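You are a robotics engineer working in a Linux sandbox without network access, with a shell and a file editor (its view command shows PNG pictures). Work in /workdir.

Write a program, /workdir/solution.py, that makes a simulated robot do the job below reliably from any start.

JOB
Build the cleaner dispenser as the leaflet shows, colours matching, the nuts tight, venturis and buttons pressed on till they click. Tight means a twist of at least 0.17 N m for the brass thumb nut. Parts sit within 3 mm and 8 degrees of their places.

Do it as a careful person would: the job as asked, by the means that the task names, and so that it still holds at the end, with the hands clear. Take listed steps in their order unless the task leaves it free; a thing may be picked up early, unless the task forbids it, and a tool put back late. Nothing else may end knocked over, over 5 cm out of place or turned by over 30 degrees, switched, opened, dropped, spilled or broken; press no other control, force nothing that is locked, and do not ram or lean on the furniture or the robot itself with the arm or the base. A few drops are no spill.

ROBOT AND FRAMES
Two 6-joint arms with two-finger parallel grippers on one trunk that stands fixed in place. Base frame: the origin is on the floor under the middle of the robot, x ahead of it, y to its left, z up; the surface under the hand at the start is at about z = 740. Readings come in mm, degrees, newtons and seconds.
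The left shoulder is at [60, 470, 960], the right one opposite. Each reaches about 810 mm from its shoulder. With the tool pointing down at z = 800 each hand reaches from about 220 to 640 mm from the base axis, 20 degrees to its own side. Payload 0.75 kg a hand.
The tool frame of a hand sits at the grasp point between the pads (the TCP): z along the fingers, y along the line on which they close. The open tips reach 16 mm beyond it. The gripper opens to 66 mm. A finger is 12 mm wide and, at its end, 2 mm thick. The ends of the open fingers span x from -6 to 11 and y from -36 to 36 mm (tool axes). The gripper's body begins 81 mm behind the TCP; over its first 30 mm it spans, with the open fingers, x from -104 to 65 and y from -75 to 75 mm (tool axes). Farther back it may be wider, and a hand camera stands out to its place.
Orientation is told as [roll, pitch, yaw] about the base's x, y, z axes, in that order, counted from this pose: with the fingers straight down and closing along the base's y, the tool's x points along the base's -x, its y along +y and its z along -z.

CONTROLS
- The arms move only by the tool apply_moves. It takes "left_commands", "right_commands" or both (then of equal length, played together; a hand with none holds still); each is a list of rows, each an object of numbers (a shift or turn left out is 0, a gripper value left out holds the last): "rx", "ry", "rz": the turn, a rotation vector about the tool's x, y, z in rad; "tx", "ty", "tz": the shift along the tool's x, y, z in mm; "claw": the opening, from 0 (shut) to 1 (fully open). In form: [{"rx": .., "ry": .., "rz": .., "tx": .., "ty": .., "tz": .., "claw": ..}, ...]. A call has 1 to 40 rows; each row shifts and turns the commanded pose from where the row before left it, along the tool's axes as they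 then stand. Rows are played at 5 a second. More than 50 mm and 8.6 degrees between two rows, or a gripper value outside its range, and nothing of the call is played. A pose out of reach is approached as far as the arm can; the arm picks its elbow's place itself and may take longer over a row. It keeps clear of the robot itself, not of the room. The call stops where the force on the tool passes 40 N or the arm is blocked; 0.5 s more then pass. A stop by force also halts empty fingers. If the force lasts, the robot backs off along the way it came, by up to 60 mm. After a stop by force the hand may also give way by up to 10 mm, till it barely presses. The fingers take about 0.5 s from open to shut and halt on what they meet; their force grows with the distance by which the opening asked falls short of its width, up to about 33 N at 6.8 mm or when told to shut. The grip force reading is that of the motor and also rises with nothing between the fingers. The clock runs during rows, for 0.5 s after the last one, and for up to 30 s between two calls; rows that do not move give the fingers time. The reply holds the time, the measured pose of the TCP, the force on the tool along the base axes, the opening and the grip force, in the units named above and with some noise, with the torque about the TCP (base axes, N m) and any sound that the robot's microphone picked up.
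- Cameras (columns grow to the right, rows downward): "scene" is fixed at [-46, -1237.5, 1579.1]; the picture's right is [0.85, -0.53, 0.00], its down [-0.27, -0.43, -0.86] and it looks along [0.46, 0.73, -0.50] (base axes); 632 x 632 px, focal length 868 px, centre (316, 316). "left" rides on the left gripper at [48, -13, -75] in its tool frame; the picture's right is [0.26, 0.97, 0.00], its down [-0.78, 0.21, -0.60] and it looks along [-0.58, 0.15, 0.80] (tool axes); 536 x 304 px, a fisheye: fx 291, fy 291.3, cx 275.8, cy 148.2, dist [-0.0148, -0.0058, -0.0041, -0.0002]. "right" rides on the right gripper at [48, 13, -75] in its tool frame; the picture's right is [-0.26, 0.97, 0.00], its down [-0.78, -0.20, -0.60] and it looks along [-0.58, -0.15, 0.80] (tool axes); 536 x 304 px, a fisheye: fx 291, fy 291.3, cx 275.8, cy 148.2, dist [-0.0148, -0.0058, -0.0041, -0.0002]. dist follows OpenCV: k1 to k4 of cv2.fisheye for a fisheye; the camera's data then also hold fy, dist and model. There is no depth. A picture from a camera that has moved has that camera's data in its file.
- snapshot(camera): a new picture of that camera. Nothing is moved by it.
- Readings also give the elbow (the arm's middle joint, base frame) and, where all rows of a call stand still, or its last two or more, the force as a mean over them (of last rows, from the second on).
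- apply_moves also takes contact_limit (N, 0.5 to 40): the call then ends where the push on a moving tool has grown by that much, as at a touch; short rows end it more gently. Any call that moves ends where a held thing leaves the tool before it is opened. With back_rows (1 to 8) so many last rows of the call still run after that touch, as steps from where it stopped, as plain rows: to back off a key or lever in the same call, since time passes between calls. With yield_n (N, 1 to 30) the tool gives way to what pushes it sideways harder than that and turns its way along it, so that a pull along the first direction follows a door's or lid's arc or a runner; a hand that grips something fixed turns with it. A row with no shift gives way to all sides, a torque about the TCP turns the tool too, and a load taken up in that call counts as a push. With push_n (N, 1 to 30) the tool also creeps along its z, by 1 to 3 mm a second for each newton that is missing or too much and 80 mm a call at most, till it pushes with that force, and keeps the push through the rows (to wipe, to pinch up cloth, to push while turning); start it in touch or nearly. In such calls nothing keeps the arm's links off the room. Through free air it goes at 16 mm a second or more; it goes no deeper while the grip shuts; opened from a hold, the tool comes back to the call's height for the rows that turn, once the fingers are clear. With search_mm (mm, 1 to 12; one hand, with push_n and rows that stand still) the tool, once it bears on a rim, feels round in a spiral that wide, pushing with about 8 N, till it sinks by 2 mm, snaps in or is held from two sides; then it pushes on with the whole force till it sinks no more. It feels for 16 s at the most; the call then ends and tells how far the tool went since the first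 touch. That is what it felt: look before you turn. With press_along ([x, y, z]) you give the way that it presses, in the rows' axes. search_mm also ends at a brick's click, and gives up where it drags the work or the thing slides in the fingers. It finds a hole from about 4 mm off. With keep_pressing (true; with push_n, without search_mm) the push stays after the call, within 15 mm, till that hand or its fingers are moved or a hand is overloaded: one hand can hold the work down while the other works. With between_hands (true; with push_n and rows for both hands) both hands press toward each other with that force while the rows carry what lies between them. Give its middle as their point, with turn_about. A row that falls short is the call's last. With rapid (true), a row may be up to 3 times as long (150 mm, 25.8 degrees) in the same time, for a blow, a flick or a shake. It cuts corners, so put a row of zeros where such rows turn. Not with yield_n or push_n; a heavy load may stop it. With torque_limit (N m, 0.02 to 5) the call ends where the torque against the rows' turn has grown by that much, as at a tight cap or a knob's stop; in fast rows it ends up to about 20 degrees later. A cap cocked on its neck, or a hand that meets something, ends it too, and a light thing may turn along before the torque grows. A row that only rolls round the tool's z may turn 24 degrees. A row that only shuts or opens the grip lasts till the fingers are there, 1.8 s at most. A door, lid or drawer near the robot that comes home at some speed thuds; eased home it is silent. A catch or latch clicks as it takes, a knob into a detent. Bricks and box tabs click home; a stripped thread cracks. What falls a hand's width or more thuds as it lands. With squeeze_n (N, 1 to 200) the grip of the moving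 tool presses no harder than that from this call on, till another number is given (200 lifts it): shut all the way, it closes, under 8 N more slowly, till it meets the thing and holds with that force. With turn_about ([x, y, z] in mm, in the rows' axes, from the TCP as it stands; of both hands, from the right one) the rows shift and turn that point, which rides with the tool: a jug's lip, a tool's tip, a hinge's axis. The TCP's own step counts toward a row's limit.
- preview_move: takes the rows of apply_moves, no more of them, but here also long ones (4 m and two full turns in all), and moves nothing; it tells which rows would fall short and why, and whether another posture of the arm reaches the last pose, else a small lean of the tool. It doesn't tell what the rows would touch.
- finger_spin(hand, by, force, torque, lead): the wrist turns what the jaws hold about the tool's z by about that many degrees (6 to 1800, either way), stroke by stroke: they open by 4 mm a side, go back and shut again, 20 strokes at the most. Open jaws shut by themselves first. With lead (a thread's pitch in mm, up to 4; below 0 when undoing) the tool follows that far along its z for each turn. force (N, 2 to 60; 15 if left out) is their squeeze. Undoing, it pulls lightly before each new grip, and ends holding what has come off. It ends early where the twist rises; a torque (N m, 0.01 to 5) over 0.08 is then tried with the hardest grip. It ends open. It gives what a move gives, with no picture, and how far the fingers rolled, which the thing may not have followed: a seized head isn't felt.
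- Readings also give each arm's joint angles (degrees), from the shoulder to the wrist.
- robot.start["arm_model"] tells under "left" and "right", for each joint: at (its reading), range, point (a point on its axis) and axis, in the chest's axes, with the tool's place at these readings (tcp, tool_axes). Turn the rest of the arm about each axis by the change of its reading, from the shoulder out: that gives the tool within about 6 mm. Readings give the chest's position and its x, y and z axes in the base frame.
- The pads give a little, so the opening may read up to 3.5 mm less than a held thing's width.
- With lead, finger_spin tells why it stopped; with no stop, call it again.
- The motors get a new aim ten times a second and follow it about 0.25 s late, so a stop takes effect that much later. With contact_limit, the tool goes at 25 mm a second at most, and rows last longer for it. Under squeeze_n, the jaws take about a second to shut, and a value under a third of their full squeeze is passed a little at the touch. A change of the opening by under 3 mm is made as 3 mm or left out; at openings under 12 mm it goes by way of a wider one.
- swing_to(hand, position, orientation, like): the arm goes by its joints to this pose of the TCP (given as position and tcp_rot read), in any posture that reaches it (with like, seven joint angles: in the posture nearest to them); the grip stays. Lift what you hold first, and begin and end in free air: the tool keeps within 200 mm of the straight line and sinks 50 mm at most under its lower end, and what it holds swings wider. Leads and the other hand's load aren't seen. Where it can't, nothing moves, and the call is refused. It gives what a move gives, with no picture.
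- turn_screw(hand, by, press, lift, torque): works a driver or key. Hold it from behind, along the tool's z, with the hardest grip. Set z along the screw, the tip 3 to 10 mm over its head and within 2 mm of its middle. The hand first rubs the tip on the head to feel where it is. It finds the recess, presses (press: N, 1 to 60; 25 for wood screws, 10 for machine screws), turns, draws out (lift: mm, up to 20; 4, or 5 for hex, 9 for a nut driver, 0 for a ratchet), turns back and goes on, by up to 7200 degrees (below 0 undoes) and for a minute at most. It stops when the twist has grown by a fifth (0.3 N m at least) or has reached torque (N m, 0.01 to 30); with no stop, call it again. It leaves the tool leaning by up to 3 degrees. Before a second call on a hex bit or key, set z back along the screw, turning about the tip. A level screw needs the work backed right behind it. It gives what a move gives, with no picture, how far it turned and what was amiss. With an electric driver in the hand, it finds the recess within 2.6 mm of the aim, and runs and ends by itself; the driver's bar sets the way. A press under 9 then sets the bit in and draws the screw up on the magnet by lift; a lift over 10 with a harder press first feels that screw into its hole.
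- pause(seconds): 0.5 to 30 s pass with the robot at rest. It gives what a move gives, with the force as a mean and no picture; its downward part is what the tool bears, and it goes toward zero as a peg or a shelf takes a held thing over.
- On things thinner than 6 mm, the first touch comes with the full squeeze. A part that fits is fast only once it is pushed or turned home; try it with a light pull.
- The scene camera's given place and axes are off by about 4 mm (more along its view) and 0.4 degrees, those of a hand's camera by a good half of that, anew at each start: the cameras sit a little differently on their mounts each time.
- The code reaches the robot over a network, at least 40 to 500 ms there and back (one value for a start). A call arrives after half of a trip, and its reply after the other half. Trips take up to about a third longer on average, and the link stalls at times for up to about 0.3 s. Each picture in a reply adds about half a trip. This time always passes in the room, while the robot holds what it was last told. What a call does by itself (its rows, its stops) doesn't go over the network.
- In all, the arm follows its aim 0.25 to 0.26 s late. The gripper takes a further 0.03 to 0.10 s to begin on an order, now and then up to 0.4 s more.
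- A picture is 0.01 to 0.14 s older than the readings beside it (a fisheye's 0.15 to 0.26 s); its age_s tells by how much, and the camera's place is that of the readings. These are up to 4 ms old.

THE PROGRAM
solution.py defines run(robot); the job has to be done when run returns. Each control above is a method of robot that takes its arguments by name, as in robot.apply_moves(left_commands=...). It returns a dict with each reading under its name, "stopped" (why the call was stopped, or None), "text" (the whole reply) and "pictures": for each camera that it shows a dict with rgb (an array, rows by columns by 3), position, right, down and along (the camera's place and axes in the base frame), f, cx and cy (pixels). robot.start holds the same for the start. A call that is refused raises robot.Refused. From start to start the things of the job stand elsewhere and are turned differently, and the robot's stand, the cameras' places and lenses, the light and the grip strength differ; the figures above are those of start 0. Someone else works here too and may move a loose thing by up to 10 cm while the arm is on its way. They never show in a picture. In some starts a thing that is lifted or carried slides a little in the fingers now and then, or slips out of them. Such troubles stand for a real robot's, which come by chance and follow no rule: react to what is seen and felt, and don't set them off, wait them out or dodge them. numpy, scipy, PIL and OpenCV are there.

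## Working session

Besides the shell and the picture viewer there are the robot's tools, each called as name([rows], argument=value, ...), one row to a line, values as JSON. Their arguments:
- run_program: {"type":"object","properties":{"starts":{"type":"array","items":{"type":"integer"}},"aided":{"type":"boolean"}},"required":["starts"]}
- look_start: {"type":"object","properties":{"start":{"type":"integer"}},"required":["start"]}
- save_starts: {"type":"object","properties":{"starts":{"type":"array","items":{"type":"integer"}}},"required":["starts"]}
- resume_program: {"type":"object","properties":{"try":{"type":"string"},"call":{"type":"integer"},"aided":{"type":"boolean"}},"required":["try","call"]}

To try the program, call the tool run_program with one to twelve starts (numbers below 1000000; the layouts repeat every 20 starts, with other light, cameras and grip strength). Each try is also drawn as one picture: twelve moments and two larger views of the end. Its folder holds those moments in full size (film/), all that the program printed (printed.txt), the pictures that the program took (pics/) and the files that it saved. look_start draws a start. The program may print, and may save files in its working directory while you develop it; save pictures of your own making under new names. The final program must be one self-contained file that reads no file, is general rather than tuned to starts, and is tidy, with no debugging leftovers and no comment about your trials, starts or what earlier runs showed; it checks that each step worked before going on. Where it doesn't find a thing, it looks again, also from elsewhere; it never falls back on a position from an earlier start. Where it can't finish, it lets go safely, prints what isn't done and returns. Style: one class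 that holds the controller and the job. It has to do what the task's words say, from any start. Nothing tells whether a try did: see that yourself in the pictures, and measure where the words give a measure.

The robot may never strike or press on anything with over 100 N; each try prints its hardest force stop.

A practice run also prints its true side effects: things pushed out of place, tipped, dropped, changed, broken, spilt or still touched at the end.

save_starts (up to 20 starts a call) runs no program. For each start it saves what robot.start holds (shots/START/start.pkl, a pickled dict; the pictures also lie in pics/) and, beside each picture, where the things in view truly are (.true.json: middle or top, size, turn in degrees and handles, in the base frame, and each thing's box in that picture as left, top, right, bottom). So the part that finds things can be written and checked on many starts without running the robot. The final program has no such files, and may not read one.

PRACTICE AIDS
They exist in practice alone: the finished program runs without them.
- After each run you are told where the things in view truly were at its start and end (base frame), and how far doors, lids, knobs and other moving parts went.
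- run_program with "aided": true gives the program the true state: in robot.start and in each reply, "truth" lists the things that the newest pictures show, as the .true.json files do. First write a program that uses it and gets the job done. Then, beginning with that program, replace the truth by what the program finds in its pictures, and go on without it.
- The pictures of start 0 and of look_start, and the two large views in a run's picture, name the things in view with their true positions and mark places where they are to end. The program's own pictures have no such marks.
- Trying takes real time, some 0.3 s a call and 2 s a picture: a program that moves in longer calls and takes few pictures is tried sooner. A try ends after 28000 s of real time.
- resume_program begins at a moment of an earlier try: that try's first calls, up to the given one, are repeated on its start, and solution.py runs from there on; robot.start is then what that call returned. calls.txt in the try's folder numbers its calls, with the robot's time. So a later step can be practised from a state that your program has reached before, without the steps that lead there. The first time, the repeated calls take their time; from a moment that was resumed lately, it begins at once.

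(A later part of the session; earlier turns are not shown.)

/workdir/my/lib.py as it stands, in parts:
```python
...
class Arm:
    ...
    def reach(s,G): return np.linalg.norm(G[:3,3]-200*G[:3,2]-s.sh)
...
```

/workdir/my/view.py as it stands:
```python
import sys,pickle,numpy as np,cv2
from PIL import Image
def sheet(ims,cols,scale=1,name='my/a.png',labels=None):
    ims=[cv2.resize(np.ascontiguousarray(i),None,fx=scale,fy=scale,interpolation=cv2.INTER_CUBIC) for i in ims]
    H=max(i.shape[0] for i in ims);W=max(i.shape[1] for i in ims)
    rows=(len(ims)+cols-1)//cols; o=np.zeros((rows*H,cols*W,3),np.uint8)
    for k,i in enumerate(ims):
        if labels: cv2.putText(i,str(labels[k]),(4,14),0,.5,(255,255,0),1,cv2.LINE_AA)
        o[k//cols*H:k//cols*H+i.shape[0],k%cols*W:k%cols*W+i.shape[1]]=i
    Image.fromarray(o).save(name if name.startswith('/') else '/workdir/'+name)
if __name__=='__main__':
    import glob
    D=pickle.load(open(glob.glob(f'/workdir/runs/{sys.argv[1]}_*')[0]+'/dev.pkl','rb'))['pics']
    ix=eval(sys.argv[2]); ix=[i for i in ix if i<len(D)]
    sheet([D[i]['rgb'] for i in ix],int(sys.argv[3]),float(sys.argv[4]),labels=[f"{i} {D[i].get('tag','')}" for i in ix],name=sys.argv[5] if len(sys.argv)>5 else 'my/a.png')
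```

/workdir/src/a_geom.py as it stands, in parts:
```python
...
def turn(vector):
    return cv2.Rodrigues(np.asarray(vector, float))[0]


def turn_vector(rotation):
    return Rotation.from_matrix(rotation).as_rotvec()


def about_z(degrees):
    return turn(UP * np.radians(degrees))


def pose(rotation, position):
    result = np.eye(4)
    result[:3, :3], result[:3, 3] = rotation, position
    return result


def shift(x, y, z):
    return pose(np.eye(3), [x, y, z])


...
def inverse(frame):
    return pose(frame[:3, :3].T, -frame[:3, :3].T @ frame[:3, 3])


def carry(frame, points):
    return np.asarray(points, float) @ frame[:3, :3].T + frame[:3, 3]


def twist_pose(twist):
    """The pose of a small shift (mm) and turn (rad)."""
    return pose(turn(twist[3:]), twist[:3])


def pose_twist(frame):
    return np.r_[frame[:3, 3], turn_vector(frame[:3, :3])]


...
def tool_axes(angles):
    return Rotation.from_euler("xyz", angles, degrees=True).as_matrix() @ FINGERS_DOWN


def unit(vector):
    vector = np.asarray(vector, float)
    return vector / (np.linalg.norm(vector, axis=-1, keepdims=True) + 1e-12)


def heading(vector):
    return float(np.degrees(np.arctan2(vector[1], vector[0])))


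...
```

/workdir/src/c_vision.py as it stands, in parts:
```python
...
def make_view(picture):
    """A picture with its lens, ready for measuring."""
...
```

```bash
cd /workdir; cat > src/d_arm.py <<'E'
# ---------------------------------------------------------------- arms

JOINTS = [0, 1, 3, 4, 5, 6]
STIFFNESS = np.array([43.0, 265.0, 227.0, 10.0, 37.0, 10.4])
FRICTION = np.radians([0.25, 0.7, 0.5, 0.2, 0.22, 0.35])
LEAST_STEP = np.radians([0.012, 0.015, 0.015, 0.04, 0.04, 0.08])
WRIST = 200.0
REACH = 597.0
FULL_OPENING = 66.0
OFFSETS, STAND, MOUNT, PLAY = (slice(k, k + 6) for k in (0, 6, 12, 18))
ARM_DOUBT = np.r_[np.radians([1.5, 1.5, 2, 2.5, 2.5, 2.5]), [1.0] * 3, [0.002] * 3,
                  [1.5, 1.5, 2.5], [0.005] * 3, [0.5] * 3, [0.002] * 3]


def read_pose(reply, hand):
    return pose(tool_axes(reply[hand + "_tcp_rot"]), reply[hand + "_position"])


def make_arm(start, hand, slot):
    model = start["arm_model"][hand]
    chest = np.array([0.0, 0.0, round(start["chest position"][2])])
    points = np.array(model["point"])[JOINTS] + chest
    tool = pose(Rotation.from_matrix(np.transpose(model["tool_axes"])).as_matrix(), model["tcp"] + chest)
    mount = inverse(read_pose(start, hand)) @ make_view(start["pictures"][hand]).read
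    home = np.radians(model["at"])[JOINTS]
    return SimpleNamespace(
        hand=hand, side=1 if hand == "left" else -1, slot=slot, home=home, limits=np.radians(model["range"])[JOINTS],
        points=points, axes=unit(np.array(model["axis"])[JOINTS]), home_tool=tool, shoulder=points[1],
        given_mount=mount, mount=mount, offsets=np.zeros(6), stand=np.eye(4), play=np.eye(4),
        angles=home, aim=home, opening=FULL_OPENING, held=None, balance=np.zeros(3),
        lag=np.c_[np.zeros(6), FRICTION], lag_doubt=np.tile(np.diag(np.radians([0.2, 0.08]) ** 2), (6, 1, 1)))


def links(arm, angles):
    """The tool's pose, and each joint's axis and a point on it."""
    frame, axes, points = np.eye(4), np.empty((6, 3)), np.empty((6, 3))
    for k in range(6):
        axes[k], points[k] = frame[:3, :3] @ arm.axes[k], carry(frame, arm.points[k])
        rotation = turn(arm.axes[k] * (angles[k] - arm.home[k]))
        frame = frame @ pose(rotation, arm.points[k] - rotation @ arm.points[k])
    return frame @ arm.home_tool, axes, points


def solve_angles(arm, tool, angles):
    for _ in range(40):
        frame, axes, points = links(arm, angles)
        miss = np.r_[tool[:3, 3] - frame[:3, 3], 300 * turn_vector(tool[:3, :3] @ frame[:3, :3].T)]
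        if np.linalg.norm(miss) < 0.003:
            break
        slopes = np.vstack([np.cross(axes, frame[:3, 3] - points).T, 300 * axes.T])
        step = np.linalg.solve(slopes.T @ slopes + 4 * np.eye(6), slopes.T @ miss)
        angles = angles + step * min(1, 0.3 / np.abs(step).max())
    return angles


def joint_sag(arm, angles, force=(0, 0, 0)):
    """How far each joint's aim must lead it to bear the arm and to exert a force at the fingers."""
    tool, axes, points = links(arm, angles)
    loads = [(2, 7.85 * UP, (points[1] + 2 * points[2]) / 3), (3, 7.26 * UP, (points[2] + points[4]) / 2),
             (6, 9.32 * UP, points[5] + tool[:3, :3] @ [-8, 0, -25]), (6, force, carry(tool, [3, 0, 12]))]
    torque = sum((np.arange(6) < count) * (axes * np.cross(place - points, load)).sum(1) for count, load, place in loads)
    return torque / 1000 / STIFFNESS


def wrist_of(tool):
    return tool[:3, 3] - WRIST * tool[:3, 2]


def stretch(arm, tool):
    return float(np.linalg.norm(wrist_of(tool) - arm.shoulder))


def bearing(arm, point):
    return heading(np.asarray(point)[:2] - arm.shoulder[:2])


def leaning(azimuth, tilt):
    """The tool's axes with the fingers down, leaning by tilt toward azimuth and closing across it."""
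    return about_z(azimuth) @ turn([0, -np.radians(tilt), 0]) @ FINGERS_DOWN


def drawn_in(arm, tool):
    """The pose shifted toward the shoulder, if it is out of reach."""
    outward = wrist_of(tool) - arm.shoulder
    return shift(*-unit(outward) * max(0.0, np.linalg.norm(outward) - REACH - 3)) @ tool


def between(start, end, step, degrees):
    """Poses from start to end, the wrist going straight."""
    rotation = turn_vector(end[:3, :3] @ start[:3, :3].T)
    length = max(np.linalg.norm(end[:3, 3] - start[:3, 3]) / step, np.degrees(np.linalg.norm(rotation)) / degrees)
    path = []
    for share in np.linspace(0, 1, int(length) + 2)[1:]:
        axes = turn(rotation * share) @ start[:3, :3]
        path.append(pose(axes, (1 - share) * wrist_of(start) + share * wrist_of(end) + WRIST * axes[:, 2]))
    return path


def rows_between(start, end):
    step = pose_twist(inverse(start) @ end)
    count = int(max(np.linalg.norm(step[:3]) / 49, np.degrees(np.linalg.norm(step[3:])) / 8.4)) + 1
    return [dict(zip(("tx", "ty", "tz", "rx", "ry", "rz"),
                     map(float, np.r_[turn(-step[3:] * k / count) @ step[:3], step[3:]] / count))) for k in range(count)]


def learn_lag(arm, sense, moved):
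    """Updates each joint's steady lag and friction from where a free move came to rest."""
    lag = arm.aim - arm.angles - joint_sag(arm, arm.angles)
    for k in range(6):
        doubt = arm.lag_doubt[k] + np.diag([1.0, 0.1]) * np.radians(0.02 + min(0.15, 0.5 * abs(moved[k]))) ** 2
        slope = np.array([1.0, sense[k]])
        miss = lag[k] - slope @ arm.lag[k]
        slid = moved[k] * sense[k] > 3 * LEAST_STEP[k]
        if abs(sense[k]) == 1 and (slid or miss * sense[k] > 0) and abs(miss) < np.radians(1.0):
            gain = doubt @ slope / (slope @ doubt @ slope + np.radians(0.03) ** 2)
            arm.lag[k] += gain * miss
            arm.lag[k, 1] = np.clip(arm.lag[k, 1], 0.3 * FRICTION[k], 2.5 * FRICTION[k])
            doubt = doubt - np.outer(gain, slope @ doubt)
        arm.lag_doubt[k] = doubt


E
cat > src/e_core.py <<'E'
class Setback(Exception):
    """A step did not work out."""


class Assembler:
    """Drives both arms, keeps track of the parts and builds the dispenser."""

    def __init__(self, robot):
        self.robot = robot
        self.arms = [make_arm(robot.start, hand, 24 * k) for k, hand in enumerate(("left", "right"))]
        self.left, self.right = self.arms
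        self.doubt = np.diag(np.tile(ARM_DOUBT, 2) ** 2)
        self.things = []
        self.chassis = None
        self.heard = ""
        self.take_readings(robot.start)

    # ------------------------------------------------------------ moving

    def call(self, control, **arguments):
        reply = getattr(self.robot, control)(**arguments)
        self.heard += reply["text"]
        self.take_readings(reply)
        return reply

    def take_readings(self, reply):
        for arm in self.arms:
            if arm.hand + "_position" in reply:
                near = np.radians(reply[arm.hand + "_joint angles"])[JOINTS]
                self.note_angles(arm, solve_angles(arm, read_pose(reply, arm.hand), near))
                arm.opening = reply[arm.hand + "_gripper_width"]

    def note_angles(self, arm, angles):
        """What was learnt about the arm's play holds less, the farther the arm has gone since."""
        kept = np.exp(-max(0.0, np.linalg.norm((angles - arm.angles) * [1, 0.6, 0.4, 0.5, 0.5, 0.4]) - 0.002) / 0.5)
        play = np.arange(len(self.doubt))[arm.slot:][PLAY]
        self.doubt[play] *= kept
        self.doubt[:, play] *= kept
        self.doubt[play, play] += (1 - kept ** 2) * ARM_DOUBT[PLAY] ** 2
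        arm.play, arm.angles = twist_pose(kept * pose_twist(arm.play)), angles

    def tool(self, arm):
        """Where the tool truly is."""
        return arm.stand @ links(arm, arm.angles + arm.offsets)[0] @ arm.play

    def angles_for(self, arm, tool, near):
        goal = drawn_in(arm, inverse(arm.stand) @ tool @ inverse(arm.play))
        return solve_angles(arm, goal, near + arm.offsets) - arm.offsets

    def reset_aim(self, arm):
        """Gives the arm an aim outright, so that later rows count from a known pose."""
        arm.aim = arm.angles + joint_sag(arm, arm.angles) + arm.lag[:, 0]
        aim = links(arm, arm.aim)[0]
        self.call("swing_to", hand=arm.hand, position=aim[:3, 3].tolist(), like=np.insert(np.degrees(arm.aim), 2, 0).tolist(),
                  orientation=Rotation.from_matrix(aim[:3, :3] @ FINGERS_DOWN).as_euler("xyz", degrees=True).tolist())

    def play_aims(self, arm, aims, rest=2, opening=None, **options):
        """Plays joint aims as rows. Tells why the call stopped, or None."""
        frames = [links(arm, aim)[0] for aim in [arm.aim] + aims]
        rows = [row for start, end in zip(frames, frames[1:]) for row in rows_between(start, end)]
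        rows += [{"tx": 0.0} for _ in range(rest)]
        if opening is not None:
            rows[0]["claw"] = float(np.clip(opening / FULL_OPENING, 0, 1))
        for first in range(0, len(rows), 40):
            stopped = self.call("apply_moves", **{arm.hand + "_commands": rows[first:first + 40]}, **options)["stopped"]
            if stopped:
                arm.aim = arm.angles
                return stopped
        arm.aim = aims[-1] if aims else arm.aim
        return None

    def follow(self, arm, path, force=None, free=True, **options):
        """Takes the tool along true poses, leading each joint by its sag, its friction and the force to exert."""
        start = angles = arm.angles
        steady, friction = arm.lag.T
        sense = np.clip((arm.aim - angles - joint_sag(arm, angles) - steady) / friction, -1, 1)
        aims = []
        for tool in path:
            following = self.angles_for(arm, tool, angles)
            sense = np.clip(sense + (following - angles) / LEAST_STEP, -1, 1)
            if not aims and np.abs(following - angles).max() > 4 * LEAST_STEP.min():
                aims.append(angles + joint_sag(arm, angles) + steady + 0.8 * friction * sense)
            angles = following
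            aims.append(angles + joint_sag(arm, angles, np.zeros(3) if force is None else force) + steady + friction * sense)
        stopped = self.play_aims(arm, aims, **options)
        if free and force is None and not stopped:
            learn_lag(arm, sense, arm.angles - start)
        return stopped

    def glide(self, arm, *waypoints, step=30.0, **options):
        corners = (self.tool(arm),) + waypoints
        path = [tool for start, end in zip(corners, corners[1:]) for tool in between(start, end, step, 7.0)]
        return self.follow(arm, path, **options)

    def miss(self, arm, goal, at=(0, 0, 15)):
        """How far a point of the tool is from where it should be, heights counting less."""
        tool = self.tool(arm)
        tilt = np.degrees(np.linalg.norm(turn_vector(goal[:3, :3] @ tool[:3, :3].T)))
        return float(np.linalg.norm(np.r_[(carry(goal, at) - carry(tool, at)) * [1, 1, 0.5], 0.5 * tilt]))

    def align(self, arm, goal, within=0.5, at=(0, 0, 15)):
        for _ in range(6):
            if self.miss(arm, goal, at) <= within:
                break
            self.glide(arm, goal, step=10.0)

    def set_fingers(self, arm, opening, **options):
        return self.play_aims(arm, [], rest=4, opening=opening, **options)

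E
cat > my/t12.py <<'E'
import pickle
for i in range(0,20,3):
    s=pickle.load(open(f'/workdir/shots/{i}/start.pkl','rb')); print(s['chest position'],s['chest axes'][0],s['arm_model']['left']['point'][1],s['arm_model']['right']['point'][1],s['left_position'],s['right_position'],list(s['pictures']['left']['right']),list(s['pictures']['left']['position']))
E
python3 my/t12.py
cat > my/v.py <<'E'
import os; os.environ['OMP_NUM_THREADS']='1'; os.environ['OPENBLAS_NUM_THREADS']='1'
import glob,pickle,sys,time,json
for _f in sorted(glob.glob('/workdir/src/[a-d]_*.py')): exec(compile(open(_f).read(),_f,'exec'))
_cls=''.join(open(_f).read() for _f in sorted(glob.glob('/workdir/src/[e-y]_*.py')))
open('/workdir/my/_cls.py','w').write(_cls) if not os.path.exists('/workdir/my/_cls.py') or open('/workdir/my/_cls.py').read()!=_cls else None
exec(compile(_cls,'/workdir/my/_cls.py','exec'))
from view import sheet
np.set_printoptions(precision=2,suppress=True,linewidth=200)
def rundir(run): return glob.glob(f'/workdir/runs/{int(run):03d}_*')[0]
def load(run): return pickle.load(open(rundir(run)+'/dev.pkl','rb'))
def draw(p,view,r,s=2,crop=None):
    im=cv2.resize(np.ascontiguousarray(p['rgb']),None,fx=s,fy=s,interpolation=cv2.INTER_CUBIC)
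    for rr in (r if isinstance(r,list) else [r]):
        if rr is None: continue
        for u,t in zip(rr.edges.pixel,rr.trust):
            c=np.round((u+.5)*s-.5).astype(int); cv2.circle(im,tuple(map(int,c)),1,(0,255,0) if t>.5 else (255,0,255),-1)
    return im
E
cat > solution.py <<'E'
import sys; sys.path.insert(0,'/workdir/my')
from v import *
def run(robot):
    J=Assembler(robot); rng=np.random.default_rng(0); log=[]
    for arm in J.arms:
        J.reset_aim(arm)
        for p,tilt in (([330,arm.side*200,900],0),([330,arm.side*-30,860],0),([660,arm.side*330,880],25)):
            G=pose(leaning(bearing(arm,p)*.5,tilt),p); print(arm.hand,p,'stretch',stretch(arm,G))
            for k in range(7):
                s=[30,8,3,3,1.5,8,3][k]
                G=pose(turn(rng.normal(size=3)*s*.001)@G[:3,:3],np.array(p)+rng.normal(size=3)*s*.5); G=drawn_in(arm,G); o=[]
                for it in range(4):
                    a0=arm.angles; t=time.time(); st=J.glide(arm,G); T=J.tool(arm); e=(T[:3,3]-G[:3,3])@about_z(bearing(arm,p)); o.append(f'{e} {J.miss(arm,G):.2f} {st or ""}')
                    log.append(dict(hand=arm.hand,a0=a0,a=arm.angles,aim=arm.aim,goal=J.angles_for(arm,G,arm.angles),sag=joint_sag(arm,arm.angles)))
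                    if J.miss(arm,G)<.3: break
                print(k,' | '.join(o),f'{time.time()-t:.1f}s')
            print(np.degrees(arm.lag.T))
        J.glide(arm,pose(leaning(0,0),[280,arm.side*350,950]))
    pickle.dump(dict(log=log,start=robot.start),open('dev.pkl','wb'))
E
```

```text
[0.0, -0.2, 960.0] [1.0, 0.0004, 0.0] [60.0, 470.0, 0.0] [60.0, -470.0, 0.0] [338.9, 101.2, 1038.2] [341.2, -241.2, 1058.4] [np.float64(-0.2531), np.float64(0.9672), np.float64(0.0217)] [np.float64(292.6), np.float64(87.8), np.float64(1113.0)]
[-0.0, -0.2, 960.1] [1.0, 0.0, 0.0] [60.0, 470.0, 0.0] [60.0, -470.0, 0.0] [334.1, 706.1, 995.9] [372.3, -187.5, 981.0] [np.float64(-0.2586), np.float64(0.9659), np.float64(-0.0108)] [np.float64(288.1), np.float64(694.1), np.float64(1071.8)]
[-0.0, 0.1, 960.2] [1.0, 0.0, 0.0] [60.0, 470.0, 0.0] [60.0, -470.0, 0.0] [337.3, 104.8, 994.3] [370.9, -190.1, 981.6] [np.float64(-0.252), np.float64(0.9674), np.float64(0.0224)] [np.float64(290.5), np.float64(91.3), np.float64(1069.4)]
[-0.0, -0.0, 959.9] [1.0, 0.0, 0.0] [60.0, 470.0, 0.0] [60.0, -470.0, 0.0] [348.8, 53.2, 1009.3] [416.8, -242.4, 1019.2] [np.float64(-0.2513), np.float64(0.9676), np.float64(0.0226)] [np.float64(302.9), np.float64(39.5), np.float64(1084.3)]
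[-0.2, 0.1, 960.0] [1.0, 0.0, 0.0] [60.0, 470.0, 0.0] [60.0, -470.0, 0.0] [333.1, 118.1, 1020.8] [368.9, -195.5, 1007.5] [np.float64(-0.2509), np.float64(0.9679), np.float64(0.0179)] [np.float64(286.4), np.float64(105.1), np.float64(1095.5)]
[0.0, -0.0, 959.9] [1.0, 0.0, 0.0] [60.0, 470.0, 0.0] [60.0, -470.0, 0.0] [335.6, 110.5, 1028.7] [332.1, -118.0, 1001.4] [np.float64(-0.2513), np.float64(0.9677), np.float64(0.021)] [np.float64(288.5), np.float64(96.4), np.float64(1103.7)]
[0.0, -0.0, 960.2] [1.0, 0.0, 0.0] [60.0, 470.0, 0.0] [60.0, -470.0, 0.0] [338.5, 703.0, 1061.6] [324.7, -139.4, 1045.1] [np.float64(-0.259), np.float64(0.9658), np.float64(-0.0116)] [np.float64(292.9), np.float64(692.0), np.float64(1137.4)]
```

run_program(starts=[4], aided=true)

```text
start 4: the program ran to its end; ended at 296 s after 166 calls; force stops 0; side effects: none; picture: runs/009_start4/film.png
truly, at the start (base frame, mm): dispenser chassis middle [520.0, -13.0, 771.0], turned -81.0 degrees; red piston middle [558.0, 241.0, 770.0], turned 121.0 degrees; yellow metering tip middle [705.0, 256.0, 758.0], turned 99.0 degrees; return spring middle [463.0, -244.0, 751.0], turned 70.0 degrees; blue piston middle [611.0, 349.0, 770.0], turned 93.0 degrees; purple metering tip middle [693.0, 335.0, 758.0], turned 99.0 degrees; return spring middle [376.0, -225.0, 751.0], turned 54.0 degrees; green piston middle [618.0, 216.0, 770.0], turned 65.0 degrees; orange metering tip middle [699.0, 296.0, 758.0], turned 99.0 degrees; return spring middle [384.0, -339.0, 751.0], turned 129.0 degrees; valve cover middle [693.0, -371.0, 747.0], turned -82.0 degrees; venturi middle [359.0, 134.0, 756.0], turned -51.0 degrees; red push button middle [510.0, -384.0, 749.0], turned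 101.0 degrees; venturi middle [462.0, 236.0, 756.0], turned -111.0 degrees; blue push button middle [597.0, -285.0, 749.0], turned 76.0 degrees; venturi middle [503.0, 306.0, 756.0], turned -84.0 degrees
truly, at the end (base frame, mm): dispenser chassis middle [520.0, -13.0, 771.0], turned -81.0 degrees; red piston middle [558.0, 241.0, 770.0], turned 121.0 degrees; yellow metering tip middle [705.0, 256.0, 758.0], turned 99.0 degrees; return spring middle [463.0, -244.0, 751.0], turned 70.0 degrees; blue piston middle [611.0, 349.0, 770.0], turned 93.0 degrees; purple metering tip middle [693.0, 335.0, 758.0], turned 99.0 degrees; return spring middle [376.0, -225.0, 751.0], turned 54.0 degrees; green piston middle [618.0, 216.0, 770.0], turned 65.0 degrees; orange metering tip middle [699.0, 296.0, 758.0], turned 99.0 degrees; return spring middle [384.0, -339.0, 751.0], turned 129.0 degrees; valve cover middle [693.0, -371.0, 747.0], turned -82.0 degrees; venturi middle [359.0, 134.0, 756.0], turned -51.0 degrees; red push button middle [510.0, -384.0, 749.0], turned 101.0 degrees; venturi middle [462.0, 236.0, 756.0], turned -111.0 degrees; blue push button middle [597.0, -285.0, 749.0], turned 76.0 degrees; venturi middle [503.0, 306.0, 756.0], turned -84.0 degrees
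5 -1.5 ] 1.61  | [-0.05  0.18  0.4 ] 0.28  0.7s
2 [ 1.42 -0.65  0.83] 1.72  | [-0.07  0.83 -0.27] 0.84  | [-0.28  0.06 -0.17] 0.41  | [-0.56  0.06 -0.07] 0.63  0.7s
3 [ 1.04 -1.45  0.48] 1.88  | [-0.87  0.31 -0.82] 1.01  | [-0.66  0.24  0.58] 0.85  | [ 0.54 -0.39  0.38] 0.72  0.8s
4 [0.35 0.65 1.31] 1.03  | [-0.08  0.09 -0.49] 0.29  0.9s
5 [ 0.17  1.88 -0.11] 1.92  | [ 0.38 -1.45 -0.31] 1.53  | [-1.24  0.04 -0.81] 1.45  | [1.09 1.52 2.09] 2.26  0.7s
6 [-1.59 -0.71 -0.77] 1.88  | [-0.04 -0.71  0.23] 0.75  | [0.74 1.76 0.33] 1.98  | [0.39 0.28 0.03] 0.52  0.7s
[[-0.09  0.53  0.32  0.25 -0.04 -0.14]
 [ 0.19  0.55  0.34  0.06  0.08  0.23]]
right [330, 30, 860] stretch 576.9748694700662
0 [0.75 1.67 5.64] 3.44  | [ 1.11 -0.06  0.74] 1.25  | [ 0.65 -0.88  1.04] 1.25  | [ 0.33 -0.71 -0.16] 0.83  0.8s
1 [-1.14 -1.17 -4.44] 2.86  | [-1.39 -0.5  -1.64] 1.74  | [0.78 0.32 0.96] 1.03  | [-1.86  0.15 -2.34] 2.29  0.8s
2 [0.9  0.14 1.92] 1.32  | [ 0.66  0.36 -1.58] 1.13  | [-0.72  0.18  0.12] 0.81  | [0.58 0.09 0.52] 0.71  0.8s
3 [1.68 1.12 0.06] 2.11  | [-0.9   0.86 -0.64] 1.36  | [-0.56  0.02  0.06] 0.62  | [ 0.92 -0.2   0.16] 1.02  0.8s
4 [-1.19  0.65  0.54] 1.33  | [-1.05  0.38  0.64] 1.11  | [ 0.1  -0.48  0.24] 0.49  | [ 1.81 -0.69  0.14] 1.95  0.8s
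5 [ 0.08 -1.15  0.08] 1.26  | [-0.7   0.7   0.38] 1.11  | [-0.13 -0.13 -0.52] 0.34  | [ 0.36 -0.21  0.98] 0.66  0.9s
6 [-1.17 -0.56 -1.37] 1.52  | [0.38 0.16 0.03] 0.38  | [ 0.65 -0.14  0.03] 0.66  | [-0.21  0.41  0.03] 0.49  0.7s
[[-0.04  0.55  0.63  0.02 -0.18  0.03]
 [ 0.26  0.89  0.59  0.15  0.21  0.35]]
right [660, -330, 880] stretch 541.7828204518545
0 [ 0.43 -3.87  1.01] 4.05  | [-0.52  2.21 -0.39] 2.39  | [1.56 1.   1.51] 2.06  | [-0.88  0.65 -2.19] 1.60  0.7s
1 [0.35 0.03 1.37] 0.80  | [-1.79  0.53 -4.43] 2.95  | [-1.33  0.32 -1.03] 1.62  | [-0.43  0.21 -0.53] 0.58  0.8s
2 [ 0.15 -0.04  1.03] 0.60  | [ 0.45 -0.52 -0.47] 0.75  | [0.   0.2  0.83] 0.46  | [-2.63 -0.11 -4.07] 3.51  0.8s
3 [ 1.3  -0.62  1.51] 1.73  | [-0.25  0.67 -0.09] 0.75  | [ 0.24 -0.78  0.21] 0.88  | [ 0.53 -0.85  0.51] 1.08  0.8s
4 [-0.54  0.67 -0.84] 1.01  | [-0.53  0.26 -1.24] 0.87  | [-0.29  0.41 -0.54] 0.60  | [-0.1   0.36  0.16] 0.43  0.8s
5 [0.33 0.29 0.7 ] 0.53  | [ 0.75 -0.12  1.1 ] 1.01  | [-2.6 -1.7 -3.6] 3.86  | [ 0.87 -0.04  0.7 ] 0.95  0.8s
6 [ 2.17 -0.1   3.66] 2.98  | [-0.34  0.59 -1.04] 0.90  | [0.9  0.2  1.36] 1.20  | [ 0.7  -0.68  1.06] 1.18  0.8s
[[ 0.04  0.93 -0.21  0.26  0.68 -0.07]
 [ 0.22  0.86  0.38  0.09  0.16  0.32]]
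```

```bash
cd /workdir; cat > my/t13.py <<'E'
from v import *
D=load(9); L=D['log']
prev=None
for l in L[24:52]+L[-28:]:
    d=np.degrees
    print(l['hand'][0],'want',d(l['goal']-l['a0']),'got',d(l['a']-l['a0']),'daim',d(l['aim']-prev) if prev is not None else '','lag',d(l['aim']-l['a']-l['sag']))
    prev=l['aim']
E
python3 my/t13.py
```

```text
l want [-0.07 -0.01  0.04 -0.04 -0.11  0.18] got [-0.09 -0.    0.09  0.02 -0.31 -0.  ] daim  lag [-0.31  0.8   0.56  0.13  0.21  0.43]
l want [ 0.02 -0.01 -0.05 -0.06  0.2   0.18] got [ 0.04 -0.01 -0.17 -0.06  0.32  0.27] daim [ 0.54 -0.27 -0.83 -0.08  0.28  0.12] lag [ 0.19  0.54 -0.1   0.12  0.17  0.28]
l want [ 16.07  34.55 -55.41  -0.13  23.38   7.69] got [ 16.33  33.93 -55.46  -0.21  23.49   7.91] daim [ 16.15  34.36 -55.55  -0.1   23.49   7.74] lag [ 0.01  1.71 -0.1   0.31  0.12  0.1 ]
l want [-0.27  0.62  0.04  0.08 -0.1  -0.22] got [-0.57  0.58  0.51  0.3  -0.36 -0.51] daim [-0.8   0.6   0.8   0.09 -0.21 -0.73] lag [-0.22  1.73  0.18  0.07  0.25 -0.12]
l want [ 0.31  0.04 -0.47 -0.22  0.25  0.3 ] got [ 0.13  0.12 -0.29 -0.43  0.42  0.16] daim [ 0.58  0.03 -0.8  -0.32  0.26  0.6 ] lag [ 0.23  1.64 -0.33  0.21  0.08  0.31]
l want [ 0.18 -0.08 -0.18  0.21 -0.17  0.13] got [ 0.06  0.04 -0.77  0.04  0.01  0.07] daim [ 0.12 -1.26 -0.13  0.25 -0.21  0.09] lag [ 0.29  0.35  0.32  0.41 -0.13  0.34]
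l want [  1.14   8.41 -10.45   0.37   3.34   1.24] got [  1.25   8.73 -10.84   0.42   3.65   1.2 ] daim [  1.08   9.63 -10.68   0.32   3.64   1.21] lag [ 0.13  1.35  0.47  0.29 -0.17  0.35]
l want [-0.11 -0.32  0.39 -0.05 -0.31  0.05] got [-0.   -0.01  0.12 -0.01 -0.34  0.2 ] daim [-0.46 -1.54  0.63 -0.16 -0.39  0.03] lag [-0.33 -0.17  0.98  0.14 -0.21  0.18]
l want [-0.1  -0.31  0.27 -0.04  0.03 -0.15] got [-0.04 -0.26  0.63 -0.03 -0.23 -0.04] daim [-0.08 -0.26  0.24 -0.04  0.07 -0.43] lag [-0.37 -0.18  0.59  0.14  0.08 -0.2 ]
l want [-0.06 -0.05 -0.36 -0.01  0.26 -0.11] got [-0.1   0.01 -0.51  0.03  0.37 -0.09] daim [-0.04 -0.03 -0.61 -0.01  0.07 -0.08] lag [-0.31 -0.21  0.5   0.11 -0.21 -0.19]
l want [-0.45  1.61 -2.38  0.1   0.6  -0.43] got [-0.5   1.45 -2.31  0.09  0.67 -0.39] daim [-0.47  3.1  -2.42  0.31  0.65 -0.43] lag [-0.27  1.46  0.38  0.32 -0.23 -0.22]
l want [ 0.05  0.16 -0.07  0.01 -0.07 -0.04] got [-0.02  0.84 -1.33  0.14  0.52 -0.02] daim [ 0.48  0.12 -0.05  0.01 -0.17 -0.02] lag [ 0.23  0.74  1.65  0.18 -0.92 -0.23]
l want [ 0.07 -0.68  1.25 -0.12 -0.59 -0.02] got [ 0.01 -0.57  0.56 -0.22 -0.91 -0.17] daim [ 0.05 -1.82  0.32 -0.23 -0.43 -0.01] lag [ 0.27 -0.51  1.42  0.19 -0.41 -0.06]
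l want [ 0.07 -0.11  0.69  0.1   0.32  0.15] got [ 0.05 -0.94  1.91  0.19 -0.27  0.03] daim [ 0.04 -0.08  0.56  0.19  0.53  0.49] lag [0.25 0.33 0.07 0.16 0.37 0.4 ]
l want [ 0.1  -0.61  1.44 -0.21 -0.8   0.51] got [-0.01 -0.49  1.92 -0.31 -1.22  0.49] daim [ 0.1  -0.9   2.66 -0.3  -1.54  0.48] lag [ 0.36 -0.08  0.81  0.21  0.04  0.39]
l want [ 0.11 -0.11 -0.48  0.1   0.42  0.02] got [ 0.2  -0.66  0.25 -0.01  0.18  0.2 ] daim [ 0.05 -0.07 -0.89  0.17  0.72  0.01] lag [ 0.21  0.51 -0.34  0.39  0.59  0.2 ]
l want [-0.09  0.55 -0.73  0.11  0.24 -0.18] got [ 0.    0.27 -0.56  0.07  0.6  -0.01] daim [-0.56  1.52 -0.58  0.07  0.16 -0.55] lag [-0.34  1.77 -0.36  0.37  0.13 -0.34]
l want [-0.09  0.28 -0.17  0.03 -0.36 -0.17] got [-0.17  0.66 -1.18  0.2  -0.08 -0.16] daim [-0.06  0.2  -0.1   0.02 -0.66 -0.13] lag [-0.23  1.32  0.72  0.17 -0.44 -0.31]
l want [ 0.17 -0.18  0.45 -0.13  0.24  0.13] got [ 0.15 -0.15  0.33 -0.07  0.45  0.13] daim [ 0.66 -1.28  0.41 -0.19  0.9   0.63] lag [ 0.28  0.19  0.8   0.06 -0.    0.18]
l want [ 0.02 -0.03  0.12 -0.06 -0.21 -0.01] got [ 0.01  0.09 -0.28  0.    0.18  0.02] daim [ 0.01 -0.02  0.09 -0.04 -0.62 -0.03] lag [ 0.28  0.08  1.17  0.02 -0.81  0.13]
l want [ 0.01 -0.12  0.4  -0.06 -0.39 -0.02] got [ 0.   -0.01 -0.07  0.03 -0.06  0.01] daim [ 0.   -0.07  0.23 -0.04 -0.25 -0.11] lag [ 0.28  0.02  1.47 -0.05 -0.99  0.02]
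l want [ 0.   -0.11  0.46 -0.09 -0.33 -0.03] got [ 0.02 -0.04  0.34 -0.09 -0.83  0.03] daim [ 0.   -0.06  0.24 -0.05 -0.17 -0.14] lag [ 0.26  0.    1.38 -0.   -0.32 -0.15]
l want [ 0.57  0.51 -1.61 -0.37  1.92  1.39] got [ 0.56  0.6  -2.35 -0.46  2.57  1.45] daim [ 0.58  1.86 -2.84 -0.41  2.34  1.86] lag [ 0.29  1.27  0.89  0.08 -0.57  0.26]
l want [ 0.01 -0.09  0.74  0.08 -0.65 -0.06] got [-0.01  0.06  1.08 -0.   -1.14 -0.01] daim [ 0.   -1.34  1.45  0.23 -0.91 -0.28] lag [ 0.3  -0.14  1.26  0.32 -0.33 -0.01]
l want [ 0.02 -0.15 -0.34  0.08  0.5  -0.05] got [ 0.03  0.01 -0.82  0.22  0.78  0.03] daim [ 0.01 -0.09 -0.96  0.06  0.57 -0.24] lag [ 0.28 -0.24  1.11  0.14 -0.54 -0.28]
l want [-0.01 -0.16  0.48 -0.14 -0.29 -0.08] got [ 0.02 -0.05  0.66 -0.02 -0.62 -0.29] daim [-0.33 -0.08  0.86 -0.27 -0.31 -0.13] lag [-0.06 -0.27  1.31 -0.11 -0.24 -0.13]
l want [-0.61  0.36 -0.07  0.14 -0.09 -0.36] got [-0.56  0.46 -0.67 -0.13  0.04 -0.25] daim [-0.79  1.79 -0.47  0.43 -0.25 -0.4 ] lag [-0.3   1.06  1.51  0.45 -0.53 -0.28]
l want [-0.05 -0.1   0.6   0.26 -0.13 -0.11] got [-0.01 -0.19  1.17  0.27 -0.56 -0.03] daim [-0.04 -1.4   0.68  0.17 -0.07 -0.06] lag [-0.33 -0.16  1.01  0.33 -0.04 -0.31]
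r want [-47.28  -2.88   2.82  -5.9  -19.19 -18.9 ] got [-47.55  -3.29   3.54  -6.23 -20.09 -18.75] daim [-48.22  -8.67  14.95  -3.17 -31.03 -23.53] lag [-0.02  1.84 -0.68  0.52  0.94 -0.48]
r want [ 0.27  0.41 -0.72  0.33  0.9  -0.15] got [ 0.36  0.38 -0.64  0.75  0.96 -0.42] daim [ 0.73  0.32 -0.59  0.31  0.89 -0.15] lag [ 0.35  1.79 -0.63  0.04  0.86 -0.21]
r want [-0.09  0.03 -0.08 -0.42 -0.06  0.27] got [ 0.02  0.2  -0.65 -0.49  0.11  0.15] daim [-0.47  0.01 -0.05 -0.58 -0.5   0.88] lag [-0.15  1.61 -0.03 -0.03  0.25  0.51]
r want [-0.11 -0.17  0.56  0.07 -0.17  0.12] got [-0.02 -0.07  0.73 -0.04 -0.15  0.31] daim [-0.07 -1.96  1.66  0.29 -0.14  0.11] lag [-0.2  -0.28  0.89  0.31  0.26  0.31]
r want [ 0.16  1.67 -0.21 -0.3  -1.96  0.68] got [ 0.2   1.56 -0.24 -0.44 -1.98  0.84] daim [ 0.67  3.59 -1.41 -0.66 -1.96  0.76] lag [ 0.27  1.77 -0.28  0.11  0.28  0.23]
r want [-0.04  0.11  0.02  0.14  0.02 -0.16] got [ 0.01  0.06  0.92  0.13 -0.59 -0.2 ] daim [-0.48  0.07  1.05  0.31  0.2  -0.79] lag [-0.21  1.78 -0.15  0.28  1.07 -0.36]
r want [-0.05  0.05 -0.9   0.01  0.62  0.04] got [-0.03  0.18 -1.07  0.07  1.19 -0.29] daim [-0.03  0.02 -1.04  0.01  0.43  0.23] lag [-0.21  1.63 -0.12  0.21  0.3   0.15]
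r want [-0.02 -0.13  0.18 -0.06 -0.58  0.33] got [-0.02 -0.2   0.4   0.02 -0.71 -0.03] daim [-0.01 -2.01  1.32 -0.21 -0.82  0.47] lag [-0.2  -0.18  0.8  -0.02  0.21  0.65]
r want [ 0.48 -2.74  3.48 -0.44 -0.59  1.09] got [ 0.49 -2.98  3.8  -0.5  -0.97  1.23] daim [ 0.95 -2.72  3.55 -0.44 -0.63  0.98] lag [0.26 0.03 0.54 0.07 0.55 0.39]
r want [-0.01  0.24 -0.32  0.06  0.37 -0.15] got [-0.02  0.4  -0.53 -0.07  0.45 -0.17] daim [-0.18  2.04 -1.28  0.24  0.42 -0.82] lag [ 0.1   1.68 -0.22  0.38  0.52 -0.26]
r want [ 0.01 -0.16  0.21  0.13 -0.07  0.03] got [ 0.04 -0.2   0.11  0.1   0.07 -0.02] daim [ 0.17 -1.9   1.08  0.02 -0.2   0.15] lag [ 0.23 -0.03  0.75  0.3   0.25 -0.08]
r want [-0.03  0.04  0.09  0.03 -0.14  0.05] got [-0.03  0.14  0.52  0.03  0.04 -0.  ] daim [-0.48  1.8   0.06  0.02 -0.09  0.28] lag [-0.22  1.63  0.28  0.29  0.12  0.21]
r want [ 0.2  -1.36  1.43 -0.31 -0.91  0.52] got [ 0.22 -1.34  1.18 -0.6  -0.97  0.52] daim [ 0.66 -3.04  1.62 -0.56 -0.84  0.75] lag [ 0.22 -0.09  0.72  0.36  0.26  0.44]
r want [-0.02 -0.02  0.26  0.29  0.05 -0.01] got [-0.   -0.19  0.62  0.45 -0.31  0.15] daim [-0.36 -0.01  0.16  0.36  0.21 -0.03] lag [-0.14  0.08  0.26  0.25  0.78  0.26]
r want [-0.02  0.17 -0.37 -0.15  0.36 -0.15] got [-0.04  0.14 -0.32 -0.36  0.25 -0.02] daim [-0.11  1.81 -1.07 -0.21  0.06 -0.7 ] lag [-0.21  1.75 -0.49  0.43  0.59 -0.42]
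r want [ 0.02  0.03 -0.04  0.21  0.11 -0.13] got [-0.02  0.05 -0.15  0.06  0.09 -0.15] daim [ 0.36  0.02 -0.03  0.23  0.09 -0.11] lag [ 0.17  1.72 -0.37  0.59  0.58 -0.38]
r want [-0.36  0.23  0.31  0.09 -0.51 -0.19] got [-0.4   0.01  0.92  0.46 -1.11 -0.3 ] daim [-0.76  0.23  1.11  0.04 -0.8  -0.21] lag [-0.19  1.95 -0.18  0.14  0.89 -0.29]
r want [ 0.04  0.22 -0.61 -0.36  0.59  0.12] got [ 0.01  0.12 -0.16 -0.17  0.18  0.02] daim [ 0.48  0.11 -1.05 -0.33  0.52  0.68] lag [ 0.28  1.94 -1.07 -0.    1.23  0.38]
r want [ 0.03  0.11 -0.45 -0.19  0.42  0.1 ] got [ 0.02  0.02 -0.17  0.    0.15  0.01] daim [ 0.02  0.05 -0.29 -0.13  0.27  0.18] lag [ 0.28  1.98 -1.19 -0.14  1.35  0.55]
r want [ 0.02  0.09 -0.28 -0.19  0.26  0.09] got [-0.01  0.01 -0.15  0.01  0.14 -0.02] daim [ 0.01  0.04 -0.15 -0.11  0.14  0.07] lag [ 0.3   2.02 -1.19 -0.25  1.35  0.64]
r want [ 0.78  0.02 -0.29  0.25  0.05  0.4 ] got [ 0.87  0.21 -0.83  0.    0.61  0.78] daim [ 0.77 -0.02 -0.23  0.63 -0.01  0.34] lag [ 0.19  1.79 -0.59  0.38  0.73  0.2 ]
r want [-0.1  -0.19  0.54  0.24 -0.55 -0.38] got [-0.16 -0.26  0.5   0.42 -0.72 -0.85] daim [-0.51 -1.86  1.1   0.17 -0.6  -1.01] lag [-0.16  0.18  0.01  0.1   0.86  0.04]
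r want [ 0.06  0.07  0.03 -0.18  0.16  0.46] got [ 0.03  0.32  0.05 -0.61  0.85  0.69] daim [ 0.47  1.78  0.03 -0.44  0.33  0.92] lag [ 0.27  1.64 -0.02  0.31  0.32  0.27]
r want [ 0.03 -0.26 -0.01  0.43 -0.69 -0.23] got [ 0.03 -0.11 -0.42  0.41 -0.46 -0.06] daim [ 0.02 -1.81 -0.37  0.48 -0.53 -0.65] lag [ 0.26 -0.06  0.03  0.36  0.27 -0.32]
r want [-0.7  -0.16  0.48  0.37  0.12 -0.97] got [-0.67 -0.25  0.07  0.19  0.05 -0.55] daim [-1.13 -0.1   0.44  0.39  0.41 -0.91] lag [-0.2   0.08  0.41  0.54  0.63 -0.67]
r want [-0.03  0.09  0.41  0.18  0.06 -0.41] got [-0.06 -0.02  0.83  0.45 -0.37 -0.73] daim [-0.02  1.74  0.26  0.1   0.05 -0.24] lag [-0.17  1.83 -0.16  0.16  1.04 -0.19]
r want [ 0.02  0.1  -0.42 -0.27  0.43  0.31] got [-0.    0.11 -0.64 -0.12  0.46  0.04] daim [ 0.41  0.07 -1.07 -0.34  0.24  0.79] lag [ 0.24  1.8  -0.59 -0.05  0.83  0.56]
r want [ 0.02 -0.    0.22 -0.15 -0.02  0.27] got [ 0.03  0.01  0.05 -0.43  0.01  0.65] daim [ 0.04 -0.01  0.88 -0.11 -0.11  0.19] lag [0.25 1.78 0.24 0.3  0.71 0.09]
```

```bash
cd /workdir; cat > solution.py <<'E'
import sys; sys.path.insert(0,'/workdir/my')
from v import *
def run(robot):
    J=Assembler(robot); arm=J.right; J.reset_aim(arm); log=[]
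    p=[450,-150,880]; G=pose(leaning(20,0),p)
    d=np.radians([1,1,-1,1,1,1.])*.5
    def show(tag):
        T=links(arm,arm.angles)[0]; A=links(arm,arm.aim)[0]
        print(tag,np.degrees(arm.aim-arm.angles),(A[:3,3]-T[:3,3])@about_z(40),np.degrees(arm.angles-a0)); log.append((tag,arm.aim,arm.angles))
    for name,sc,n,rest,N in (('tiny',.06,1,2,14),('hold',0,1,2,5),('mid',.5,1,2,10),('mid5',.5,5,2,8),('rest8',.5,1,10,6)):
        if name!='hold':
            J.glide(arm,G); J.play_aims(arm,[arm.aim+6*d])
        a0=arm.angles; show('--')
        for k in range(N):
            J.play_aims(arm,[arm.aim+sc*d*(i+1)/n for i in range(n)],rest=rest); show(name)
    pickle.dump(dict(log=log,start=robot.start),open('dev.pkl','wb'))
E
```

```text
(no output)
```

run_program(starts=[4], aided=true)

```text
start 4: the program ran to its end; ended at 95 s after 52 calls; force stops 0; side effects: none; picture: runs/010_start4/film.png
truly, at the start (base frame, mm): dispenser chassis middle [520.0, -13.0, 771.0], turned -81.0 degrees; red piston middle [558.0, 241.0, 770.0], turned 121.0 degrees; yellow metering tip middle [705.0, 256.0, 758.0], turned 99.0 degrees; return spring middle [463.0, -244.0, 751.0], turned 70.0 degrees; blue piston middle [611.0, 349.0, 770.0], turned 93.0 degrees; purple metering tip middle [693.0, 335.0, 758.0], turned 99.0 degrees; return spring middle [376.0, -225.0, 751.0], turned 54.0 degrees; green piston middle [618.0, 216.0, 770.0], turned 65.0 degrees; orange metering tip middle [699.0, 296.0, 758.0], turned 99.0 degrees; return spring middle [384.0, -339.0, 751.0], turned 129.0 degrees; valve cover middle [693.0, -371.0, 747.0], turned -82.0 degrees; venturi middle [359.0, 134.0, 756.0], turned -51.0 degrees; red push button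 middle [510.0, -384.0, 749.0], turned 101.0 degrees; venturi middle [462.0, 236.0, 756.0], turned -111.0 degrees; blue push button middle [597.0, -285.0, 749.0], turned 76.0 degrees; venturi middle [503.0, 306.0, 756.0], turned -84.0 degrees
truly, at the end (base frame, mm): dispenser chassis middle [520.0, -13.0, 771.0], turned -81.0 degrees; red piston middle [558.0, 241.0, 770.0], turned 121.0 degrees; yellow metering tip middle [705.0, 256.0, 758.0], turned 99.0 degrees; return spring middle [463.0, -244.0, 751.0], turned 70.0 degrees; purple metering tip middle [693.0, 335.0, 758.0], turned 99.0 degrees; return spring middle [376.0, -225.0, 751.0], turned 54.0 degrees; green piston middle [618.0, 216.0, 770.0], turned 65.0 degrees; orange metering tip middle [699.0, 296.0, 758.0], turned 99.0 degrees; return spring middle [384.0, -339.0, 751.0], turned 129.0 degrees; valve cover middle [693.0, -371.0, 747.0], turned -82.0 degrees; venturi middle [359.0, 134.0, 756.0], turned -51.0 degrees; red push button middle [510.0, -384.0, 749.0], turned 101.0 degrees; venturi middle [462.0, 236.0, 756.0], turned -111.0 degrees; blue push button middle [597.0, -285.0, 749.0], turned 76.0 degrees; venturi middle [503.0, 306.0, 756.0], turned -84.0 degrees; green push button middle [420.0, -221.0, 749.0], turned 85.0 degrees
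[ 0.22 -0.48 -0.95  0.04  0.09  0.19] [4.9  2.34 8.98] [ 0.05  0.12 -0.03  0.48 -0.07  0.33]
mid [ 0.35 -0.6  -0.86  0.09 -0.09  0.36] [5.13 3.68 9.55] [ 0.17  0.49 -0.38  0.68  0.36  0.41]
mid [ 0.29 -0.4  -1.06  0.24  0.21  0.42] [4.83 3.62 8.83] [ 0.49  0.54 -0.43  0.78  0.31  0.6 ]
mid [ 0.26 -0.58 -0.79  0.26 -0.04  0.03] [4.66 3.44 9.11] [ 0.77  0.97 -0.94  1.01  0.82  1.24]
mid [ 0.26 -0.67 -0.61  0.21 -0.29  0.18] [4.74 3.28 8.99] [ 1.01  1.31 -1.38  1.31  1.32  1.34]
mid [ 0.15 -0.45 -0.86  0.44  0.    0.08] [4.67 3.11 8.28] [ 1.38  1.34 -1.38  1.33  1.27  1.69]
mid [ 0.19 -0.63 -0.6   0.34 -0.32  0.28] [4.77 3.17 8.57] [ 1.58  1.77 -1.88  1.68  1.85  1.74]
mid [ 0.21 -0.43 -0.88  0.15  0.1   0.3 ] [4.4  2.7  8.16] [ 1.82  1.82 -1.86  2.12  1.68  1.97]
mid [ 0.32 -0.41 -0.96  0.19 -0.04  0.54] [5.14 3.88 8.36] [ 1.96  2.05 -2.03  2.33  2.07  1.98]
mid [ 0.34 -0.54 -0.96  0.14  0.05  0.32] [4.97 3.85 9.46] [ 2.19  2.43 -2.28  2.63  2.23  2.45]
-- [-0.08 -0.36 -1.14  0.27  0.24  0.36] [5.38 0.48 8.89] [0. 0. 0. 0. 0. 0.]
mid5 [ 0.17 -0.66 -0.48  0.28 -0.42  0.34] [4.63 2.64 8.17] [ 0.    0.55 -0.91  0.24  0.91  0.27]
mid5 [ 0.17 -0.6  -0.63  0.48 -0.16  0.26] [4.34 3.35 8.45] [ 0.25  0.74 -1.01  0.3   0.89  0.6 ]
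mid5 [ 0.2  -0.81 -0.15  0.27 -0.41  0.27] [3.15 2.85 7.94] [ 0.47  1.2  -1.74  0.75  1.4   0.83]
mid5 [ 0.15 -0.92 -0.08  0.31 -0.57  0.36] [3.54 2.56 8.53] [ 0.77  1.56 -2.06  0.96  1.81  1.  ]
mid5 [ 0.26 -0.87 -0.13  0.51 -0.42  0.48] [3.05 4.19 8.33] [ 0.92  1.75 -2.26  1.01  1.9   1.13]
mid5 [ 0.34 -0.97  0.07  0.43 -0.64  0.11] [2.92 4.57 8.23] [ 1.09  2.11 -2.72  1.35  2.38  1.75]
mid5 [ 0.37 -0.8  -0.04  0.21 -0.46  0.34] [2.63 4.16 7.23] [ 1.3   2.18 -2.85  1.81  2.45  1.76]
mid5 [ 0.38 -0.94  0.14  0.25 -0.71  0.58] [2.76 4.42 7.54] [ 1.54  2.58 -3.28  2.02  2.95  1.78]
-- [ 0.21 -0.96  0.16  0.23 -0.87  0.52] [3.39 2.74 7.62] [0. 0. 0. 0. 0. 0.]
rest8 [ 0.31 -0.88  0.03  0.56 -0.59  0.4 ] [2.87 4.71 7.7 ] [ 0.15  0.18 -0.12 -0.08 -0.04  0.37]
rest8 [ 0.35 -1.09  0.39  0.52 -0.92  0.6 ] [2.47 4.98 7.68] [ 0.35  0.63 -0.73  0.21  0.54  0.42]
rest8 [ 0.46 -0.94  0.28  0.23 -0.57  0.43] [1.59 4.87 6.97] [ 0.5   0.74 -0.87  0.75  0.45  0.84]
rest8 [ 0.4  -0.86  0.07  0.22 -0.52  0.63] [2.36 4.4  7.26] [ 0.81  0.91 -0.91  1.01  0.65  0.88]
rest8 [ 0.44 -0.8  -0.11  0.14 -0.54  0.34] [3.19 4.51 7.55] [ 1.02  1.09 -0.98  1.35  0.91  1.43]
rest8 [ 0.51 -1.    0.09  0.08 -0.69  0.47] [2.99 4.95 8.35] [ 1.2   1.55 -1.42  1.65  1.32  1.55]
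```

```bash
cd /workdir; head -26 runs/010_start4/printed.txt
```

```text
-- [-0.22 -0.57 -0.68  0.33 -0.09  0.4 ] [ 4.55 -0.65  8.59] [0. 0. 0. 0. 0. 0.]
tiny [-0.2  -0.51 -0.78  0.4   0.06  0.41] [ 4.39 -0.29  8.47] [ 0.02 -0.04  0.07 -0.04 -0.12  0.02]
tiny [-0.16 -0.51 -0.73  0.43  0.05  0.35] [4.16 0.14 8.26] [ 0.01 -0.   -0.02 -0.04 -0.08  0.11]
tiny [-0.08 -0.83 -0.3   0.11 -0.32  0.4 ] [ 3.78 -0.23  8.95] [-0.04  0.35 -0.47  0.31  0.32  0.09]
tiny [-0.05 -0.82 -0.31  0.14 -0.29  0.44] [3.69 0.2  8.93] [-0.05  0.37 -0.49  0.31  0.32  0.08]
tiny [-0.02 -0.81 -0.33  0.17 -0.25  0.46] [3.61 0.5  8.92] [-0.04  0.39 -0.51  0.31  0.31  0.09]
tiny [ 0.01 -0.79 -0.37  0.2  -0.2   0.39] [3.59 0.87 8.91] [-0.04  0.39 -0.49  0.31  0.29  0.19]
tiny [ 0.04 -0.76 -0.41  0.23 -0.16  0.42] [3.58 1.24 8.9 ] [-0.04  0.4  -0.48  0.31  0.28  0.19]
tiny [ 0.05 -0.76 -0.41  0.3  -0.04  0.43] [3.14 1.58 8.88] [-0.03  0.43 -0.51  0.28  0.19  0.21]
tiny [ 0.05 -0.74 -0.46  0.33  0.03  0.43] [3.15 1.66 8.97] [ 0.    0.43 -0.49  0.28  0.15  0.24]
tiny [ 0.1  -0.72 -0.49  0.03 -0.45  0.45] [4.91 1.2  8.86] [-0.02  0.45 -0.49  0.61  0.66  0.25]
tiny [ 0.13 -0.73 -0.53  0.05 -0.36  0.38] [4.82 1.49 9.15] [-0.01  0.48 -0.48  0.61  0.6   0.36]
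tiny [ 0.16 -0.75 -0.45  0.08 -0.39  0.4 ] [4.52 1.84 8.93] [-0.01  0.54 -0.59  0.61  0.66  0.36]
tiny [ 0.18 -0.74 -0.45  0.11 -0.37  0.42] [4.44 2.14 8.82] [-0.    0.55 -0.62  0.61  0.67  0.37]
tiny [ 0.15 -0.69 -0.51  0.18 -0.23  0.29] [4.18 2.06 8.71] [ 0.06  0.53 -0.59  0.58  0.56  0.53]
-- [ 0.15 -0.69 -0.51  0.18 -0.23  0.29] [4.18 2.06 8.71] [0. 0. 0. 0. 0. 0.]
hold [ 0.14 -0.73 -0.43  0.18 -0.27  0.27] [3.97 1.97 8.71] [ 0.01  0.04 -0.08 -0.    0.03  0.01]
hold [ 0.13 -0.75 -0.4   0.18 -0.28  0.27] [3.91 1.89 8.71] [ 0.02  0.06 -0.11 -0.    0.05  0.02]
hold [ 0.11 -0.75 -0.42  0.17 -0.26  0.25] [3.92 1.75 8.81] [ 0.03  0.06 -0.09  0.    0.03  0.03]
hold [ 0.1  -0.77 -0.4   0.17 -0.26  0.24] [3.86 1.68 8.91] [ 0.04  0.08 -0.11  0.    0.03  0.04]
hold [ 0.14 -0.83 -0.32  0.18 -0.28  0.28] [3.62 2.01 9.01] [ 0.    0.14 -0.19 -0.    0.05  0.01]
-- [ 0.03 -0.61 -0.74  0.27 -0.22  0.27] [5.19 1.33 9.11] [0. 0. 0. 0. 0. 0.]
mid [ 0.22 -0.48 -0.95  0.04  0.09  0.19] [4.9  2.34 8.98] [ 0.05  0.12 -0.03  0.48 -0.07  0.33]
mid [ 0.35 -0.6  -0.86  0.09 -0.09  0.36] [5.13 3.68 9.55] [ 0.17  0.49 -0.38  0.68  0.36  0.41]
mid [ 0.29 -0.4  -1.06  0.24  0.21  0.42] [4.83 3.62 8.83] [ 0.49  0.54 -0.43  0.78  0.31  0.6 ]
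mid [ 0.26 -0.58 -0.79  0.26 -0.04  0.03] [4.66 3.44 9.11] [ 0.77  0.97 -0.94  1.01  0.82  1.24]
```

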